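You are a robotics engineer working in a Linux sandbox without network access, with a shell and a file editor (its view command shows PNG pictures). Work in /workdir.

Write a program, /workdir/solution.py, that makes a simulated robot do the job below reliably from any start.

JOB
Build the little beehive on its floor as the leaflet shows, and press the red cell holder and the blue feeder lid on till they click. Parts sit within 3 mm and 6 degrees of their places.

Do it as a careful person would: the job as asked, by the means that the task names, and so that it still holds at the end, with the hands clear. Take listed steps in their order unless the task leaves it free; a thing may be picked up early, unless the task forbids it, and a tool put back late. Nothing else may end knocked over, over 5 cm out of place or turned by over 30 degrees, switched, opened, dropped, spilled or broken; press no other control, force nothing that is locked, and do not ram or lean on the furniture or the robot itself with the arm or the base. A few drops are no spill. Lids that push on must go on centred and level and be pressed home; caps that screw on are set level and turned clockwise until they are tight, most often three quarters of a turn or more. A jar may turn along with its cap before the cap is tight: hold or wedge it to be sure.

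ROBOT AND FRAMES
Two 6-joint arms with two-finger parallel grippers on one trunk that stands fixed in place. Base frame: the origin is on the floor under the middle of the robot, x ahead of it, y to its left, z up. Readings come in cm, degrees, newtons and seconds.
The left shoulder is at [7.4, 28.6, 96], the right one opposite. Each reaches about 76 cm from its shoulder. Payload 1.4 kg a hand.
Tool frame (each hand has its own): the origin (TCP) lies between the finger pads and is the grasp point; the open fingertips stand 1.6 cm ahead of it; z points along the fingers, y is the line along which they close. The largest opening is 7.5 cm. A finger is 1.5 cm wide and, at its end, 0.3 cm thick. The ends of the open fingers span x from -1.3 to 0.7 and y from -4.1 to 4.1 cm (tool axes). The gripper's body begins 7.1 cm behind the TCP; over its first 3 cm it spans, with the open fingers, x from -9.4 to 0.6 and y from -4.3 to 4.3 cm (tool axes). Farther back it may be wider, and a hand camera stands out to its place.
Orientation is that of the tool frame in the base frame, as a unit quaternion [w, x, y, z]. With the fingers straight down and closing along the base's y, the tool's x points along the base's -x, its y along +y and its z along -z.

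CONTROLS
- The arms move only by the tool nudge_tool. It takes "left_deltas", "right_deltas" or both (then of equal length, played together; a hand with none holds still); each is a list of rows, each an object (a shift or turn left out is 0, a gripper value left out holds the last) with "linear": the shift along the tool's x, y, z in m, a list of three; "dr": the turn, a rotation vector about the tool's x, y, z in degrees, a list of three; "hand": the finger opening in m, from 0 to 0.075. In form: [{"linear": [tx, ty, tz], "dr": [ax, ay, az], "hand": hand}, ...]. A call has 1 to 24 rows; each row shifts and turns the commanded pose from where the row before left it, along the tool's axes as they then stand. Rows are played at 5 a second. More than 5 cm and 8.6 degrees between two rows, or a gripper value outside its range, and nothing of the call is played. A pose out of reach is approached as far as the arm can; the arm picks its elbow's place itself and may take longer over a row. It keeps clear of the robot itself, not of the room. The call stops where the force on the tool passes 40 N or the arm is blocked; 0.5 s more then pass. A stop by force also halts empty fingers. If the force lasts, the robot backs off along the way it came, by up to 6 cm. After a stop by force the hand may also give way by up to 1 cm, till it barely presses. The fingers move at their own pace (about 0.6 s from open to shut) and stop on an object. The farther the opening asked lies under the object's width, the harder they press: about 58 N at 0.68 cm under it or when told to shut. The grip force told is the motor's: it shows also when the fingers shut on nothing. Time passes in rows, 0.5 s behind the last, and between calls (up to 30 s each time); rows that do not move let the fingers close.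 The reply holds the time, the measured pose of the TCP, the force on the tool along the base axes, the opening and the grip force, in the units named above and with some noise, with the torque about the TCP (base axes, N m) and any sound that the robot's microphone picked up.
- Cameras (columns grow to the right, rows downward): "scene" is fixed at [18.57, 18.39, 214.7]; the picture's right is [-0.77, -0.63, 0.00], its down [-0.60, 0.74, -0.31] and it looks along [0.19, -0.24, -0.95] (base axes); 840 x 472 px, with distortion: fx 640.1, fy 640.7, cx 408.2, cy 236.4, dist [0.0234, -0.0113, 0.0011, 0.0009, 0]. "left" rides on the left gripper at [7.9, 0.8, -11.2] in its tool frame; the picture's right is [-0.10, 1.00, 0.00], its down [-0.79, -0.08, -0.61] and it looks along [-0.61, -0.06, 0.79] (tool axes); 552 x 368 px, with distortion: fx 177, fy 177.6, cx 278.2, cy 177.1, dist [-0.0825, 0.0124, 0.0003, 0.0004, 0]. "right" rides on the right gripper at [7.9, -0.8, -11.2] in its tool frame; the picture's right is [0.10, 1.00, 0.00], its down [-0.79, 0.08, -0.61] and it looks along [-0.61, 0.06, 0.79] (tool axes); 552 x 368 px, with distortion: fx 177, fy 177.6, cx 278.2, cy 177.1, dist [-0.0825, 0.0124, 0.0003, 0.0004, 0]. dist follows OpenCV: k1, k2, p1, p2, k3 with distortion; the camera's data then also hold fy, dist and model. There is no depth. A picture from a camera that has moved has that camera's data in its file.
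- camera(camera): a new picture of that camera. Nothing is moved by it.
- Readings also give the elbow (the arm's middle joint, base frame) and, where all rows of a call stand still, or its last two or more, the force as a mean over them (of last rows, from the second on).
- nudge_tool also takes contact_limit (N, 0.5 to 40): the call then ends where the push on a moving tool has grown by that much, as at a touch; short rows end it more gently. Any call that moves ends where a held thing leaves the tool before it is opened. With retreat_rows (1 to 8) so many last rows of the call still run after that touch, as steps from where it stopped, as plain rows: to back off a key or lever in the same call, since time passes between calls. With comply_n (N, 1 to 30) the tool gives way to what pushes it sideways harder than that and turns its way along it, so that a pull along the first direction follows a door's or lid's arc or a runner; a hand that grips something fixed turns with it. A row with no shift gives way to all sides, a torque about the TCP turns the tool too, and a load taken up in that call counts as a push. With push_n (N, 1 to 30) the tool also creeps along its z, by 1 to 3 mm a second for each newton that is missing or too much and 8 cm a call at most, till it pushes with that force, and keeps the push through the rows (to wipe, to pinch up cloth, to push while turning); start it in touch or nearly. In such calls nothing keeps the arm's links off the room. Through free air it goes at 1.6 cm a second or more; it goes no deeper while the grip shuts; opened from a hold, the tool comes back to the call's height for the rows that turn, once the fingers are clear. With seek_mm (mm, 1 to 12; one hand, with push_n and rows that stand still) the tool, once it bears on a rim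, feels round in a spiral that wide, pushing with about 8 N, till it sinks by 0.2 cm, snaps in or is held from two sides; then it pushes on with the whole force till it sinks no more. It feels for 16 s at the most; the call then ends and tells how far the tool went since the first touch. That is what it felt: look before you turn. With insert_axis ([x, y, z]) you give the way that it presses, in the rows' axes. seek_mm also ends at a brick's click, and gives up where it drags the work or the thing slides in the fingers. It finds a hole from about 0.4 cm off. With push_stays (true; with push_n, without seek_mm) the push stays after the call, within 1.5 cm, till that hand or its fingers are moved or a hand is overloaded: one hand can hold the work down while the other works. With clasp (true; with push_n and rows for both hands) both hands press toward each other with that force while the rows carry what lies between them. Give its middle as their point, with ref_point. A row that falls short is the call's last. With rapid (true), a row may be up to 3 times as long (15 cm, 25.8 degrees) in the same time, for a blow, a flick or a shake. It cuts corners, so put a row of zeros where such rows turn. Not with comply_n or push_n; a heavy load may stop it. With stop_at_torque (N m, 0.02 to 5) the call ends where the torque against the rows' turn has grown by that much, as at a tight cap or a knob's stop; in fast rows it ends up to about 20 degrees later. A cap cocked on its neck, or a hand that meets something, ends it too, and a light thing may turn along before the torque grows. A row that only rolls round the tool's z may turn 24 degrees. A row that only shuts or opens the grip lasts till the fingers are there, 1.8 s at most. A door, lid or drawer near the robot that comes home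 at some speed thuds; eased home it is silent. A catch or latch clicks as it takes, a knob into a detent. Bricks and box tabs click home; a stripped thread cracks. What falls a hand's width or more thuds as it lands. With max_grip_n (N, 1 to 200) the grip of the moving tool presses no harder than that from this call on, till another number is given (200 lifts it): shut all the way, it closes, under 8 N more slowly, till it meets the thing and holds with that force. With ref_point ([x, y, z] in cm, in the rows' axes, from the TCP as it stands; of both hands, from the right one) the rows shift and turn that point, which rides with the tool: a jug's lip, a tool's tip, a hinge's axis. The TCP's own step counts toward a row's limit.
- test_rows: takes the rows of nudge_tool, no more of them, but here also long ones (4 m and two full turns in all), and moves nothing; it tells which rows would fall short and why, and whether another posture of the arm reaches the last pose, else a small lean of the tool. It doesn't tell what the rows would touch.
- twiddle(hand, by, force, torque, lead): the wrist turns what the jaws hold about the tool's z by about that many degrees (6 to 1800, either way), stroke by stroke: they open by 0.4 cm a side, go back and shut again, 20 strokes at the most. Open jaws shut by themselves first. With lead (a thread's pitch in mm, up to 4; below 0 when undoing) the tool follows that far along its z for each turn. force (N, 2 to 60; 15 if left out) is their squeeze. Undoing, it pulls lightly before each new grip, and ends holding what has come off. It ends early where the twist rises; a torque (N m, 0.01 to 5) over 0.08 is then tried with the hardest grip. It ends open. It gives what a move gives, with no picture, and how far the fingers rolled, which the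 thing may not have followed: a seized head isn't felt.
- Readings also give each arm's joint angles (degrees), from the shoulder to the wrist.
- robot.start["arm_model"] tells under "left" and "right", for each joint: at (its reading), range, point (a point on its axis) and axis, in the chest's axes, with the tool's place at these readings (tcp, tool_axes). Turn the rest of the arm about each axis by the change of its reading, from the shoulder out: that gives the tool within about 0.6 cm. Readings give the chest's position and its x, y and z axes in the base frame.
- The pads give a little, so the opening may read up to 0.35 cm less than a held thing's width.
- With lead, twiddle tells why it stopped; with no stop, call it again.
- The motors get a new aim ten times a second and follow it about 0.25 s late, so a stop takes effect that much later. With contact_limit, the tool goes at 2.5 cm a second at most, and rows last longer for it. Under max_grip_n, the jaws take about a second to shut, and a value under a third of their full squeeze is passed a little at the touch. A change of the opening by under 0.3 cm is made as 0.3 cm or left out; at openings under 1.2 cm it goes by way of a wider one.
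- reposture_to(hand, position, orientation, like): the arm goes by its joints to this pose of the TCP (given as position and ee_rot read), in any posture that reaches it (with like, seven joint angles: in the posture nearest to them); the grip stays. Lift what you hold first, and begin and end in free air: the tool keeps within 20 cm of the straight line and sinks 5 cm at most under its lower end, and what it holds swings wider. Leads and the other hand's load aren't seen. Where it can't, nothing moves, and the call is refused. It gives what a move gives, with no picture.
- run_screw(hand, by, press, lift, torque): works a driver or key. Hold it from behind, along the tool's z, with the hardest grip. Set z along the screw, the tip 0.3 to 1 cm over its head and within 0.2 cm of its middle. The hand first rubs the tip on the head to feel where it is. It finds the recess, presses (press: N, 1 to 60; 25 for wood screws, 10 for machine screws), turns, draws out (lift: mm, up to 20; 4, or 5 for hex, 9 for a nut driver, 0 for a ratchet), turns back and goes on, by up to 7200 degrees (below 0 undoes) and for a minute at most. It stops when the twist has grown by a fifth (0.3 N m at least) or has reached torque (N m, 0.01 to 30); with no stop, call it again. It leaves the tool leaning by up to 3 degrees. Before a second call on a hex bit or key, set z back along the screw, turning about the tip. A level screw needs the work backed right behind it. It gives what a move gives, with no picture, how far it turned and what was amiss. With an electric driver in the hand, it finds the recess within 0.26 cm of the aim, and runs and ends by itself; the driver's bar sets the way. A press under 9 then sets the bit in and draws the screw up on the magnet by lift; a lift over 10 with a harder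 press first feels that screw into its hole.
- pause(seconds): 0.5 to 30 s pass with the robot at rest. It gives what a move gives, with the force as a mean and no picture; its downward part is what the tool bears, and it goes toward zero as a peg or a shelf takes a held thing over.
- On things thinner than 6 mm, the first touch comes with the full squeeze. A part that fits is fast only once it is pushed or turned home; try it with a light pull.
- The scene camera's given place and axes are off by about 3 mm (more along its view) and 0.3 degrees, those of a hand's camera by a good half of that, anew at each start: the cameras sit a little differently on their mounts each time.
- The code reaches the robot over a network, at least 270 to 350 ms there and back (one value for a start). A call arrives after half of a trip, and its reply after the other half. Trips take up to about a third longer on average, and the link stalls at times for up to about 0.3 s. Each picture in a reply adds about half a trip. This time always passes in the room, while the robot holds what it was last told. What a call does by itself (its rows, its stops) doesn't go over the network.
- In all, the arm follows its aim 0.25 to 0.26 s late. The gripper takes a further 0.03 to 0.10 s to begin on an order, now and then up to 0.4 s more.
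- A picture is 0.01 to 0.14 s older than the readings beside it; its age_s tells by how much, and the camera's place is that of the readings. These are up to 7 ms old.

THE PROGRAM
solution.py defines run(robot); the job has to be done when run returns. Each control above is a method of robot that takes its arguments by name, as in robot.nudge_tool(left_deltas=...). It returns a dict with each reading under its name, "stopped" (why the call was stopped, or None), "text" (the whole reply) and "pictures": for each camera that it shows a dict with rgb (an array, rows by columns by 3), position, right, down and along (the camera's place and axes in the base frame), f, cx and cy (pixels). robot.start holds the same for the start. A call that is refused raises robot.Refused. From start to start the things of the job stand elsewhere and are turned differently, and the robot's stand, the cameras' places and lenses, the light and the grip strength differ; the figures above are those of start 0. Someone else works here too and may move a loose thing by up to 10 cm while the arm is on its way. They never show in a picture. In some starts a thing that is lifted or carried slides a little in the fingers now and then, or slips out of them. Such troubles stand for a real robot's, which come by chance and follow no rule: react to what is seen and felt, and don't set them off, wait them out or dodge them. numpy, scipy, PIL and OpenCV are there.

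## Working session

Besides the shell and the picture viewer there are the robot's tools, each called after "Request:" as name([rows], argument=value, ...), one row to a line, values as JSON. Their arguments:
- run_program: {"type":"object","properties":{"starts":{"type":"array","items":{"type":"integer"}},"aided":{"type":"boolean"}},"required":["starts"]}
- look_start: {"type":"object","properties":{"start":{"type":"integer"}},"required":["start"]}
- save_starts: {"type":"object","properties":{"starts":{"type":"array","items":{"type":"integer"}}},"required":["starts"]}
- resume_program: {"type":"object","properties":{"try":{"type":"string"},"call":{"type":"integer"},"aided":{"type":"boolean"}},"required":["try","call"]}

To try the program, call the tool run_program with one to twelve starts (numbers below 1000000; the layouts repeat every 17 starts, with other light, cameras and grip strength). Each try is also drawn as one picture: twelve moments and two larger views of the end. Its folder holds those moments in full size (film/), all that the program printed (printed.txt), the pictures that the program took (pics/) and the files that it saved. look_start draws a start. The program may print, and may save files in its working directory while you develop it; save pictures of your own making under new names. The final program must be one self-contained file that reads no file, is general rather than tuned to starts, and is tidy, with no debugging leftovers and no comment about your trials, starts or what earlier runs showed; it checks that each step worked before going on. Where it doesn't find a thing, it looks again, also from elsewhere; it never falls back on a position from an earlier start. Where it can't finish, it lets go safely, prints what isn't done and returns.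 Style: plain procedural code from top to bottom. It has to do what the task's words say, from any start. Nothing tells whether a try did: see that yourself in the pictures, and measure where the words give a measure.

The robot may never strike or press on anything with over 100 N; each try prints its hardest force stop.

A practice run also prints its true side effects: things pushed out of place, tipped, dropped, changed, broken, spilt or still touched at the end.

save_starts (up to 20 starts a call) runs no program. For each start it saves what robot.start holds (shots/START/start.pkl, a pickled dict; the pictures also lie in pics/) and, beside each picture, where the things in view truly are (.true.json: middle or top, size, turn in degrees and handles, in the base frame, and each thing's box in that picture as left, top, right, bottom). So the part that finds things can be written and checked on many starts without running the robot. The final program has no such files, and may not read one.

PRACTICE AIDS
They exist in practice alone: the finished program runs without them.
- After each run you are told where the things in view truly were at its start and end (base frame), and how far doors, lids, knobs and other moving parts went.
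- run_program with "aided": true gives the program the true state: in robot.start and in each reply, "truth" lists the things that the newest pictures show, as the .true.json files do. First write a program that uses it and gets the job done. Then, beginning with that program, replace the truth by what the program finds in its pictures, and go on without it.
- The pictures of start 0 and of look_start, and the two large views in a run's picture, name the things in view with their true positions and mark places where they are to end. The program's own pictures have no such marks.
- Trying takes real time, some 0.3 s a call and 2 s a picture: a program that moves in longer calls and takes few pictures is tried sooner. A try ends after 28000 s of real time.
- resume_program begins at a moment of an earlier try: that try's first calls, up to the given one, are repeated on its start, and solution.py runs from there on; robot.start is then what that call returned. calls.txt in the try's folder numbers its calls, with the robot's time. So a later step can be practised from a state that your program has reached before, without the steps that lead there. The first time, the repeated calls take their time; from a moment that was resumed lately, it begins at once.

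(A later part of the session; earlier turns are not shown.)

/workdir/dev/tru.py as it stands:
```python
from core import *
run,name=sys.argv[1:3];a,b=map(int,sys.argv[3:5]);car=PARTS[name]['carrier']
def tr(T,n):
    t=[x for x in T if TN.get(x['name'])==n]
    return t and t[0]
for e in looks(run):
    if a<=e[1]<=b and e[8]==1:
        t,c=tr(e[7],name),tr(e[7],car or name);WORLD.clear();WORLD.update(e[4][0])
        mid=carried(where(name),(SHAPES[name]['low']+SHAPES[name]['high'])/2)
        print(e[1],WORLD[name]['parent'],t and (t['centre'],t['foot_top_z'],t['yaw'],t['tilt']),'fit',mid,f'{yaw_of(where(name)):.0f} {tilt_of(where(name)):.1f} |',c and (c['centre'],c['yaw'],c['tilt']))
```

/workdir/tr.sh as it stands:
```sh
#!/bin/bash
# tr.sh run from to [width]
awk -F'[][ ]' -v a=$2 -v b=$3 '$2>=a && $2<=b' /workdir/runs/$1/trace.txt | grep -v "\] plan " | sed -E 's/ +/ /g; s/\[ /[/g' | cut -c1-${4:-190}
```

```bash
cd /workdir && ./tr.sh 025_start33 620 718 150 | grep -v "travel\|aim \|grip \|bear " | sed 's/ | \(floor\|crown\) n[^|]*//g; s/ dq .*//' | cut -c1-175 | head -64; cd dev; python tru.py 025_start33 holder 628 718 2>&1 | cut -c1-120 | awk 'NR%2==1' | head -20
```

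```text
[620 1240s] creep l ask [0.37 -0.42 3.69] got [0.3 -0.37 3.85]
[622 1240s] look 1.1s all 0.84 l:0.07,0.2 r:0.03,0.0| box n222 s0.92 c0.92 e0.90 d0.01,0.1
[622 1240s] === build_in crown None
[625 1249s] look 0.2s all 0.83 r:0.52,0.6 | holder n22 s0.91 c0.97 e0.83 d0.42,0.0
[626 1253s] creep r ask [0.65 -0.49 -2.57] got [0.92 -0.64 -1.84]
[627 1255s] creep r ask [-0.27 0.08 -0.81] got [-0.23 0.01 -0.6 ]
[628 1255s] look 0.2s all 0.73 r:0.09,0.1 | holder n9 s0.67 c0.00 e0.70 d0.03,0.0
[629 1258s] creep r ask [0.01 -0. -2.34] got [-0.11 0.04 -2.64]
[630 1260s] creep r ask [0.14 -0.03 0.29] got [-0.02 -0.05 0.25]
[632 1265s] creep r ask [0.13 -0.02 3.47] got [-0.41 0.05 2.82]
[633 1265s] look 0.2s all 0.79 r:0.06,0.1 | holder n20 s0.90 c0.84 e0.82 d0.06,0.5
[633 1265s] === pick holder None
[642 1289s] look 1.4s all 0.89 l:0.25,0.5 r:0.18,0.5 | holder n87 s0.61 c0.97 e0.62 d0.09,0.7 MISS [-0.03 -0.14 4.83 -0.46 0.65 -0. ]
[642 1289s] swing holder -40
[642 1289s] TROUBLE the holder has swung in the fingers
[652 1309s] swing holder 0
[652 1309s] look 1.6s all 0.89 l:0.15,0.1 r:0.28,0.3 | holder n45 s1.00 c0.78 e0.93 d0.01,0.5
[660 1334s] look 1.4s all 0.90 l:0.32,1.0 r:0.68,0.4 | holder n50 s0.90 c0.96 e0.86 d0.24,0.5 MISS [-0.36 0.4 4.07 0.71 -0.02 -0. ]
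[661 1340s] creep r ask [0.47 0.35 -2.74] got [0.54 0.41 -2.91]
[663 1340s] look 1.0s all 0.89 l:0.05,0.1 r:0.07,0.3 | holder n41 s0.83 c0.97 e0.80 d0.04,0.1 MISS [0.1 0.05 1.12 0.2 0.74 0. ]
[664 1344s] creep r ask [-0.08 -0.14 -0.96] got [0.1 -0.22 -0.57]
[666 1344s] look 1.1s all 0.87 l:0.02,0.1 r:0.12,0.2 | holder n41 s0.90 c0.97 e0.85 d0.13,0.4 MISS [-0.05 -0.1 0.43 0.19 1.7 0. ]
[666 1344s] === pass_rim holder None
[667 1348s] creep r ask [-0.08 0.05 -0.71] got [0.01 0.13 -0.03]
[668 1350s] creep r ask [-0.04 -0.05 -1.23] got [0.03 0.01 -0.04]
[678 1365s] === press_home right None
[681 1374s] creep r ask [-0. -0. 0.98] got [-0.03 -0.06 0.84]
[682 1377s] creep r ask [0.15 0.26 3.62] got [0.28 0.55 3.68]
[684 1377s] look 1.1s all 0.90 l:0.04,0.1 r:0.08,0.3| crown n541 s0.94 c0.53 e0.93 d0.03,0.0 | holder n128 s
[684 1377s] TROUBLE the holder doesn't sit right
[694 1396s] look 1.6s all 0.89 l:0.23,0.2 r:0.15,0.2
[697 1406s] look 0.5s all 0.88 r:0.44,0.6| crown n258 s0.92 c0.52 e0.92 d0.01,0.0 | holder n97 s0.96 c0.91 e0.
[698 1410s] creep r ask [-0.37 0.5 -2.72] got [-0.23 0.68 -2.35]
[699 1412s] creep r ask [-0.18 -0.17 -0.38] got [-0.11 -0.18 -0.3 ]
[700 1412s] look 0.4s all 0.86 r:0.11,0.1| crown n245 s0.92 c0.54 e0.92 d0.00,0.0 | holder n100 s0.96 c0.93 e0
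[701 1415s] creep r ask [0.09 -0.05 -2.26] got [0.13 -0.04 -2.03]
[703 1419s] creep r ask [0.02 0.02 1. ] got [-0.04 -0.11 0.67]
[704 1422s] creep r ask [0.22 0.2 3.21] got [0.2 0.14 2.78]
[705 1422s] look 0.3s all 0.62 r:0.08,0.4 | holder n66 s0.97 c0.86 e0.93 d0.21,1.5 MISS [-0.05 -0.11 3.35 -1.28 1.3 -0. ]
[705 1422s] === pick holder None
[712 1437s] look 1.4s all 0.56 l:1.44,1.7 r:0.28,0.4 | holder n101 s0.81 c0.65 e0.80 d0.22,4.1 MISS [-0.27 0.18 5.24 1.42 -3.8 0. ]
[712 1437s] look BOLD2.5 1.4s all 0.55 l:1.33,1.4 r:0.63,1.1 | holder n103 s0.81 c0.60 e0.79 d0.12,5.5 MISS [0.16 0.11 5.29 3.36 -4.32 0. ]
[712 1437s] look BOLD5 1.5s all 0.55 l:1.41,1.8 r:0.52,0.9 | holder n99 s0.79 c0.58 e0.78 d0.11,5.9 MISS [0.21 0.09 5.23 4.2 -4.79 -0. ]
[713 1445s] creep r ask [0.06 0.09 -1.93] got [0.2 0.01 -1.96]
[714 1448s] creep r ask [-0.1 0.1 -1.93] got [-0.23 -0.02 -2.01]
[716 1448s] look 1.0s all 0.55 l:0.05,0.1 r:0.16,0.5 | holder n102 s0.86 c0.65 e0.84 d0.03,1.0 MISS [-0.43 0.06 1.24 0.43 -0.73 -0. ]
[716 1448s] look BOLD2.5 1.0s all 0.57 l:0.13,0.3 r:0.31,0.9 | holder n96 s0.82 c0.66 e0.81 d0.11,1.7 MISS [-0.42 0.12 1.2 0.87 -1.45 -0. ]
[716 1448s] look BOLD5 1.1s all 0.55 l:0.13,0.2 r:0.24,0.5 | holder n98 s0.88 c0.63 e0.86 d0.13,2.6 MISS [-0.39 -0.08 1.13 1.92 -1.71 0. ]
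[716 1448s] TROUBLE the crown isn't where it was expected
628 None ([53.3, -38.3, 75.2], [73.4, 77.1], 67.0, 47) fit [ 53.18 -37.74  74.98] -104 0.0 | ([38.2, -6.3, 87.2], 90.0, 
642 right ([38.3, -1.5, 92.2], [90.3, 94.0], 66.0, 47) fit [38.09 -1.05 91.99] -105 0.7 | ([38.2, -6.3, 87.2], 90.0, 0)
660 right ([37.8, -1.7, 91.1], [89.9, 92.2], -113.0, 7) fit [37.68 -1.3  91.23] 74 1.0 | ([38.2, -6.3, 87.2], 90.0, 0)
666 right ([38.3, -1.5, 87.6], [86.5, 88.6], -115.0, 3) fit [38.26 -1.15 87.6 ] 72 2.2 | ([38.2, -6.3, 87.2], 90.0, 0)
694 crown ([38.4, -1.5, 87.3], [86.2, 88.3], -118.0, 2) fit [38.26 -1.05 87.36] 68 2.5 | ([38.3, -6.3, 87.2], 90.0, 0)
700 crown ([38.4, -1.5, 87.3], [86.2, 88.3], -118.0, 2) fit [38.12 -1.09 87.26] 68 3.3 | ([38.3, -6.3, 87.2], 90.0, 0)
712 right ([37.9, -1.1, 92.2], [91.0, 93.4], -156.0, 6) fit [37.76 -0.93 92.4 ] 31 3.6 | ([35.0, -4.9, 91.4], 52.0, 8)
```

```bash
cd /workdir/dev; python tru.py 025_start33 holder 0 628 2>&1 | cut -c1-95 | awk '{k=$3$4$5; if (k!=p) print; p=k}' | head -8; cd ..; ./tr.sh 025_start33 668 680 100 | grep bear | awk 'NR%3==1'; grep "===.*\(set_down\|pick\)" runs/025_start33/trace.txt | head -12 | tr '\n' ' '; echo; echo --31; ./tr.sh 025_start31 618 626 190 | grep -v "creep\|grip\|travel" | cut -c1-230| tail -5; grep -A1 "TEXT" runs/025_start31/trace.txt | grep TEXT | cut -c1-200 | head -4
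```

```text
29 nowhere ([47.9, -16.4, 75.0], [74.0, 76.0], -180.0, 0) fit [0.   0.   0.97] 0 0.0 | ([40.5, 
125 right ([47.9, -16.4, 78.7], [77.6, 79.8], 180.0, 2) fit [ 47.7  -15.58  78.45] 6 2.5 | ([40
129 right ([53.7, -38.2, 79.9], [78.9, 80.9], 70.0, 1) fit [ 53.8  -37.61  79.66] -104 0.6 | ([
137 None ([53.3, -38.3, 75.2], [73.4, 77.1], 67.0, 47) fit [ 53.58 -37.53  74.97] -104 0.0 | ([
140 None [] fit [ 53.1  -37.19  74.97] -104 0.0 | ([40.5, 17.8, 75.2], 83.0, 0)
187 None ([53.3, -38.3, 75.2], [73.4, 77.1], 67.0, 47) fit [ 52.94 -37.27  74.97] -104 0.0 | ([
193 None [] fit [ 52.93 -37.28  74.97] -104 0.0 | ([40.5, 17.8, 75.2], 83.0, 0)
216 None ([53.3, -38.3, 75.2], [73.4, 77.1], 67.0, 47) fit [ 52.94 -37.3   74.97] -104 0.0 | ([
[669 1352s] bear 8 [-1.0, -0.9, 6.6] [37.54 -0.52 88.75]
[672 1356s] bear 17 [-0.6, -0.3, 14.2] [37.46 -0.51 88.46]
[675 1361s] bear 26 [-3.1, -2.8, 24.0] [37.46 -0.48 88.13]
[678 1365s] bear 35 [-1.2, -1.4, 33.2] [37.28 -0.66 87.43]
[52 116s] === pick grille None [64 144s] === set_down grille None [78 174s] === pick dish None [91 206s] === set_down dish None [100 225s] === pick block None [115 263s] === set_down block None [125 288s] === pick holder None [137 318s] === set_down holder None [147 341s] === pick floor None [159 369s] === set_down floor None [168 388s] === pick grille None [241 530s] === pick block None 
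--31
[623 1267s] look 0.5s all 0.83 r:0.69,1.0 | dish n427 s0.90 c0.76 e0.90 d0.29,0.0
[624 1269s] TEXT right hand out of reach, approached as far as the arm can: row 4 (row 4: the arm would meet the robot's body; short by 0.6 cm and 0.0 degrees)
[625 1270s] RESYNC right
[625 1270s] TROUBLE the right arm was hindered
[626 1272s] bear 0 [1.1, 0.6, -0.6] [21.92 34.02 105.74]
[612 1240s] TEXT heard: snap
[624 1269s] TEXT right hand out of reach, approached as far as the arm can: row 4 (row 4: the arm would meet the robot's body; short by 0.6 cm and 0.0 degrees)
[649 1322s] TEXT right hand out of reach, approached as far as the arm can: row 5 (row 5: the arm would meet the robot's body; short by 0.6 cm and 0.0 degrees)
[672 1373s] TEXT right hand out of reach, approached as far as the arm can: row 1 (row 1: the arm would meet the robot's body; short by 0.4 cm and 1.0 degrees)
```

```bash
cd /workdir && wc src/*.py && cat src/k_job.py
```

```text
    75    267   2133 src/a_geometry.py
   115    817   5995 src/b_shapes.py
    74    510   3833 src/c_arm.py
   110    520   4368 src/d_world.py
   147   1130   8503 src/e_fit.py
   138   1238   9010 src/f_parts.py
   300   2001  16378 src/g_find.py
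   451   3058  23327 src/h_plan.py
   247   1489  11657 src/i_move.py
   296   1838  14440 src/j_look.py
   337   1668  14512 src/k_job.py
  2290  14536 114156 total


# ---------------------------------------------------------------------------------------------------- picking, placing

HOVER = 4.5         # above a grasp
POISE = 0.45        # above a rim
MOST_SETBACKS = 8   # with one part


def reach_for(robot, name, goal):
    """Brings a hand to above a part, for a grasp that also suits the goal. Returns the plan."""
    for _ in range(3):
        plan = plan_grasp(name, goal)
        if not plan:
            break
        go_to(robot, plan["hand"], shifted(z=HOVER) @ where(name) @ plan["grasp"], plan["opening"])
        look(robot, [plan["hand"]], rest_spreads(name, 1))
        if lifting_strain(plan["hand"], name, where(name) @ plan["grasp"]) < BARRED:
            return plan
        lift(robot, plan["hand"], 3.5, gently=False)
    raise Trouble(f"no hand can take the {name}")


def pick(robot, name, goal):
    """Takes a part up."""
    plan = reach_for(robot, name, goal)
    hand, grasp, sunk = plan["hand"], plan["grasp"], WORLD[name]["parent"] is not None
    glide(robot, hand, shifted(z=2.2) @ where(name) @ grasp, twist=0.7)
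    look(robot, [hand], rest_spreads(name, 0.3))
    glide(robot, hand, where(name) @ grasp, twist=0.7)
    off = step_between(where(name) @ grasp, where(hand)) * (1, 0, 1, 0, 1, 0)
    set_grip(robot, hand, 0)
    if not -0.6 < ARMS[hand]["opening"] - plan["width"] < 0.4 + plan["slant"] / 25:
        set_grip(robot, hand, plan["opening"])
        raise Trouble(f"the fingers missed the {name}")
    put(name, where(hand) @ inverse(plan["square"] @ stepped(off)), hand)
    ARMS[hand]["width"] = ARMS[hand]["opening"]
    lift(robot, hand, max(3.5, sunk * (PARTS[name]["lift"] + 1.5)), gently=sunk)
    look(robot, [hand], {name: slip_spread(name, 1) + plan["slant"] / 4 * np.repeat((0.02, 1), 3)})


def nearest_turn(name, goal):
    """The goal, turned so that the part, which looks the same then, has the least turning left to do."""
    turn = yaw_of(inverse(goal) @ where(name))
    return goal @ turned(z=turn - wrapped(turn, 1e-3 if PARTS[name]["round"] else 360 / len(PARTS[name]["turns"])))


def miss_of(name, frame, goal, key=TCP):
    """How far a part at this pose is off the goal, in the seat's axes, at each of its ends at the key's height."""
    reach = SHAPES[name]["high"] * (1, 1, 0) * (0.7 if PARTS[name]["round"] else 1)
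    ends, goal = key + corners((-1, 1), (-1, 1), (0,)) * reach, nearest_turn(name, goal)
    off = (carried(frame, ends) - carried(goal, ends)) @ goal[:3, :3]
    return np.c_[np.tile(off.mean(axis=0)[:2], (4, 1)), off[:, 2]] if PARTS[name]["round"] else off


def carry_over(robot, name, goal):
    """Carries a held part to above the goal. Returns how far above."""
    hand, height, tool = holder_of(name), max(PARTS[name]["lift"], 1.5) + 2, best_placing(name, goal)[1]
    if hand_room(tool, ARMS[hand]["width"], others_than(name)) < -0.6:
        raise Trouble(f"there is no room for the hand with the {name}")
    go_to(robot, hand, shifted(z=height) @ tool)
    return height


def let_go(robot, name, carrier):
    """Opens the hand as far as there is room, and lifts it off the part."""
    hand = holder_of(name)
    put(name, where(name), carrier)
    width, others = ARMS[hand]["width"], others_than(name)
    gap = max((2.2, 1.4, 1.0, 0.6), key=lambda gap: min(hand_room(where(hand), width + gap, others), 0.35) + gap / 50)
    set_grip(robot, hand, width + gap)
    if abs(where(hand)[2, 1]) > 0.7:        # one finger is under the part
        steer(robot, hand, where(hand) @ shifted(x=-2.5))
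    lift(robot, hand, HOVER)


def set_down(robot, name, spot, by_feel=False):
    """Takes a part to a pose on the table; by feel, it lets go wherever the part comes to bear."""
    if spot is None:
        raise Trouble(f"there is no room for the {name}")
    if not holder_of(name):
        pick(robot, name, spot)
    hand = holder_of(name)
    carry_over(robot, name, spot)
    spot = nearest_turn(name, spot)
    if not by_feel:
        look(robot, [hand], {name: slip_spread(name, 1)})
        glide(robot, hand, shifted(z=0.5) @ tool_for(name, spot), twist=1.0, within=0.5)
    sink(robot, hand, shifted(z=-0.3) @ tool_for(name, spot), twist=1.0)
    let_go(robot, name, None)
    put(name, settled(name, nearest_turn(name, spot)))
    look(robot, [hand], rest_spreads(name, 0.6))


# ----------------------------------------------------------------------------------------------------------- building

def watch(robot, name, scale=0.4):
    """Looks with both hands' cameras at a held part and at what it is to go on."""
    look(robot, HANDS, {name: slip_spread(name, scale), **carrier_spreads(PARTS[name]["carrier"], scale)})


def key_point(name, rim):
    return carried(WORLD[name]["pose"], rim["key"])


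def twist_of(name, rim):
    return 3.0 if PARTS[name]["round"] else 28 * rim["play"].min() / SHAPES[name]["high"][:2].max()


def over_seat(name, height, offset=(0, 0)):
    """The tool's pose with the held part so far off its seat."""
    return tool_for(name, shifted(*offset, height) @ nearest_turn(name, seat_of(name)))


def shoulder_turn(name, rim, drop):
    """The change of the shoulder alone that lowers a held part by drop. No other move is as steady."""
    return -drop / point_rates(holder_of(name), key_point(name, rim))[2, 1] * SHOULDER


def height_over(name, rim):
    return where(name)[2, 3] - seat_of(name)[2, 3] - rim["height"]


def miss_at_rim(name, rim, offset):
    """How far aside a held part would pass the rim if the shoulder lowered it, as a share of its play."""
    hand = holder_of(name)
    tool = true_tool(hand, ARMS[hand]["joints"] + shoulder_turn(name, rim, height_over(name, rim)))
    off = miss_of(name, tool @ WORLD[name]["pose"], shifted(*offset) @ seat_of(name), rim["key"])
    return length(off[:, :2] / rim["play"]).max()


def is_poised(name, rim, offset, share):
    return miss_at_rim(name, rim, offset) < share and 0 < height_over(name, rim) < POISE + 0.45


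def poise(robot, name, rim, offset):
    """Brings a held part to just above a rim, where the shoulder alone will take it in."""
    hand, lead = holder_of(name), learnt_lead(holder_of(name))
    for _ in range(4):
        rates = point_rates(hand, key_point(name, rim))
        rates[:2] = seat_of(name)[:2, :2].T @ (rates[:2] - np.outer(rates[:2, 1] / rates[2, 1], rates[2]))
        rates /= np.array([*rim["play"] / 3, 0.16, 1.0, 1.0, twist_of(name, rim)])[:, None]
        wanted = joints_to_read(hand, over_seat(name, rim["height"], offset)) + shoulder_turn(name, rim, -POISE)
        change = best_change(hand, rates, wanted - ARMS[hand]["joints"], rim["roomy"])
        if change.any():
            creep(robot, hand, change, rim["roomy"], rim["roomy"])
        if has_clicked() or is_poised(name, rim, offset, 0.75):
            return
    ARMS[hand].update(lead)


def is_past(name, rim):
    """Whether a part has gone in. One that has to be pressed in need only be centred."""
    off = miss_of(name, where(name), seat_of(name), rim["key"])
    return off[:, 2].max() < rim["height"] - rim["depth"] or PARTS[name]["clicks"] and length(off[:, :2]).max() < 0.15


def pass_rim(robot, name, rim):
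    """Lines a held part up over a rim and lowers it past; where it catches, it tries again a little aside."""
    hand = holder_of(name)
    for attempt in range(5):
        offset = 0.06 * max(attempt - 1, 0) ** 0.7 * np.array([np.cos(2.4 * attempt), np.sin(2.4 * attempt)])
        if attempt or height_over(name, rim) > POISE + 0.6:
            above = over_seat(name, rim["height"] + POISE + 0.25)
            glide(robot, hand, above, key_point(name, rim), twist_of(name, rim), 0.35)
            watch(robot, name)
        for _ in range(3):
            if not (has_clicked() or is_poised(name, rim, offset, 0.9)):
                poise(robot, name, rim, offset)
                watch(robot, name)
        for _ in range(2):
            if not has_clicked():
                drop = max(height_over(name, rim) + rim["depth"], 0.12) + 0.38
                creep(robot, hand, shoulder_turn(name, rim, drop), free=False)
                watch(robot, name)
            if has_clicked() or is_past(name, rim):
                return
    raise Trouble(f"the {name} won't go in")


def press_home(robot, hand):
    """Presses down, harder and harder, till something clicks. The jolt of that may stop the arm."""
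    load, lowest = held_by(hand), where(hand)[2, 3] - 1.8
    try:
        for force in range(8, 36, 3):
            if not HEARD and where(hand)[2, 3] > lowest:
                bear_down(robot, hand, force)
    except Trouble:
        if held_by(hand) != load:
            raise


def take_for_seat(robot, name):
    """Takes a part up for its seat. Where no grasp suits both places well, it is first set down elsewhere."""
    for _ in range(3):
        cost = seating_cost(name)
        spot = None if cost < REGRASP else choose_spot(name, where("floor"))
        if spot is None or cost < min(fetching_cost(name, spot, where("floor")) + 6, BARRED / 2):
            break
        set_down(robot, name, spot)
    if not holder_of(name):
        pick(robot, name, seat_of(name))


def put_in(robot, name):
    """Takes a part to its seat in the hive, lowers it in, presses it if it is to click, and lets go."""
    part, last_rim = PARTS[name], PARTS[name]["rims"][-1]
    take_for_seat(robot, name)
    hand = holder_of(name)
    height = carry_over(robot, name, seat_of(name))
    travel(robot, other_hand(hand), plan_watch(hand, name, height), 7.5)
    watch(robot, name, 1)
    if part["lift"] > part["rims"][0]["height"] + 3:
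        glide(robot, hand, over_seat(name, part["lift"] - 0.5), key_point(name, last_rim), twist_of(name, last_rim))
        watch(robot, name)
    HEARD.clear()
    try:
        for rim in part["rims"]:
            pass_rim(robot, name, rim)
        sink(robot, hand, over_seat(name, 0), key_point(name, last_rim), twist_of(name, last_rim))
        if part["clicks"]:
            press_home(robot, hand)
    except Trouble:
        if not (has_clicked() and holder_of(name)):
            raise
    if part["clicks"]:
        bear_down(robot, hand, 0)
    let_go(robot, name, part["carrier"])


def sits_right(name):
    """Whether a part is down on its seat. A frame is hard to see in the box, but is either down or well off."""
    rim, leeway = PARTS[name]["rims"][-1], 2 if name in IN_STAND else 1
    off = miss_of(name, where(name), seat_of(name), rim["key"]) / leeway
    return length(off[:, :2]).max() < 0.35 and off[:, 2].max() < max(0.3, rim["height"] / 3)


def build_in(robot, name):
    """Brings a part to its seat and makes sure that it sits there. It is then reckoned in the hive's own turn."""
    clicks = PARTS[name]["clicks"]
    if not has_clicked():
        put_in(robot, name)
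        look(robot, HANDS, rest_spreads(name, 1))
    if not (has_clicked() if clicks else sits_right(name)):
        raise Trouble(f"the {name} doesn't sit right")
    seat, play = seat_of(name), np.array([0.2, 0.2, 0, 0, 0, 2]) * (not clicks)
    off = step_between(seat, where(name) @ inverse(nearest_turn(name, seat)) @ seat)
    put(name, seat @ stepped(np.clip(off, -play, play)), PARTS[name]["carrier"])
    BUILT.extend(part for part in ORDER if part in family(name))
    HEARD.clear()


def prepare_site(robot):
    """Puts the floor where both arms can work on it, after setting aside the small parts that lie there."""
    site, in_way = choose_site()
    for name in in_way:
        set_down(robot, name, choose_spot(name, site))
    if not np.allclose(site, where("floor"), atol=0.3):
        set_down(robot, "floor", site)


def back_off(robot):
    """Raises the hands clear of everything, with what they hold."""
    for hand in HANDS:
        bear_down(robot, hand, 0)
        for step in range(4):
            if not is_clear(hand):
                lift(robot, hand, 3.5, gently=step == 0)


def free_hands(robot, but=None, by_feel=False):
    """Sets down on the table what the hands hold, but for one part."""
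    for name in set(filter(holder_of, things())) - {but}:
        set_down(robot, name, choose_spot(name, where("floor")), by_feel)


def tidy_up(robot):
    """Stands on the table again the parts that have tipped over or come to lie on something, from the top down."""
    for name in sorted(free_parts(), key=lambda name: -where(name)[2, 3]):
        for moves in itertools.count():
            if name in UNSURE or not is_standing(name):
                free_hands(robot)
                inspect(robot, name)
            if name not in free_parts() or is_standing(name):
                break
            if moves == 3:
                raise Trouble(f"the {name} won't stand")
            UNSURE.add(name)
            set_down(robot, name, choose_spot(name, where("floor")))
        UNSURE.discard(name)


def withdraw(robot):
    """Leaves the work with the hands empty and parked."""
    for attempt in range(4):
        try:
            if attempt or len(BUILT) < len(ORDER):
                back_off(robot)
            if attempt < 3:
                free_hands(robot, by_feel=attempt > 0)
            for hand in HANDS:
                park(robot, hand)
            return
        except (Trouble, robot.Refused) as trouble:
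            print("Setback:", trouble)


def run(robot):
    wake_arms(robot)
    prepared, troubled, setbacks = False, False, 0
    while len(BUILT) < len(ORDER) and setbacks < MOST_SETBACKS:
        try:
            if troubled:
                back_off(robot)
            if troubled or not TABLE_TINT or ORDER[len(BUILT)] not in things():
                survey(robot)
            name = ORDER[len(BUILT)]
            for lost in {"floor", name} - set(things()):
                raise Trouble(f"the {lost} can't be found")
            tidy_up(robot)
            free_hands(robot, but=name)
            if not prepared:
                prepare_site(robot)
            prepared, troubled = True, False
            build_in(robot, name)
            setbacks = 0
            for hand in HANDS:
                SHUNNED[hand].clear()
        except Exception as trouble:
            print("Setback:", trouble)
            troubled, setbacks = True, setbacks + 1
            UNSURE.update({ORDER[len(BUILT)]} & set(SMALL))
            for hand in HANDS:
                SHUNNED[hand].append((ARMS[hand]["joints"], 4))
    withdraw(robot)
    if len(BUILT) < len(ORDER):
        print("Not done:", ", ".join(ORDER[len(BUILT):]))
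```

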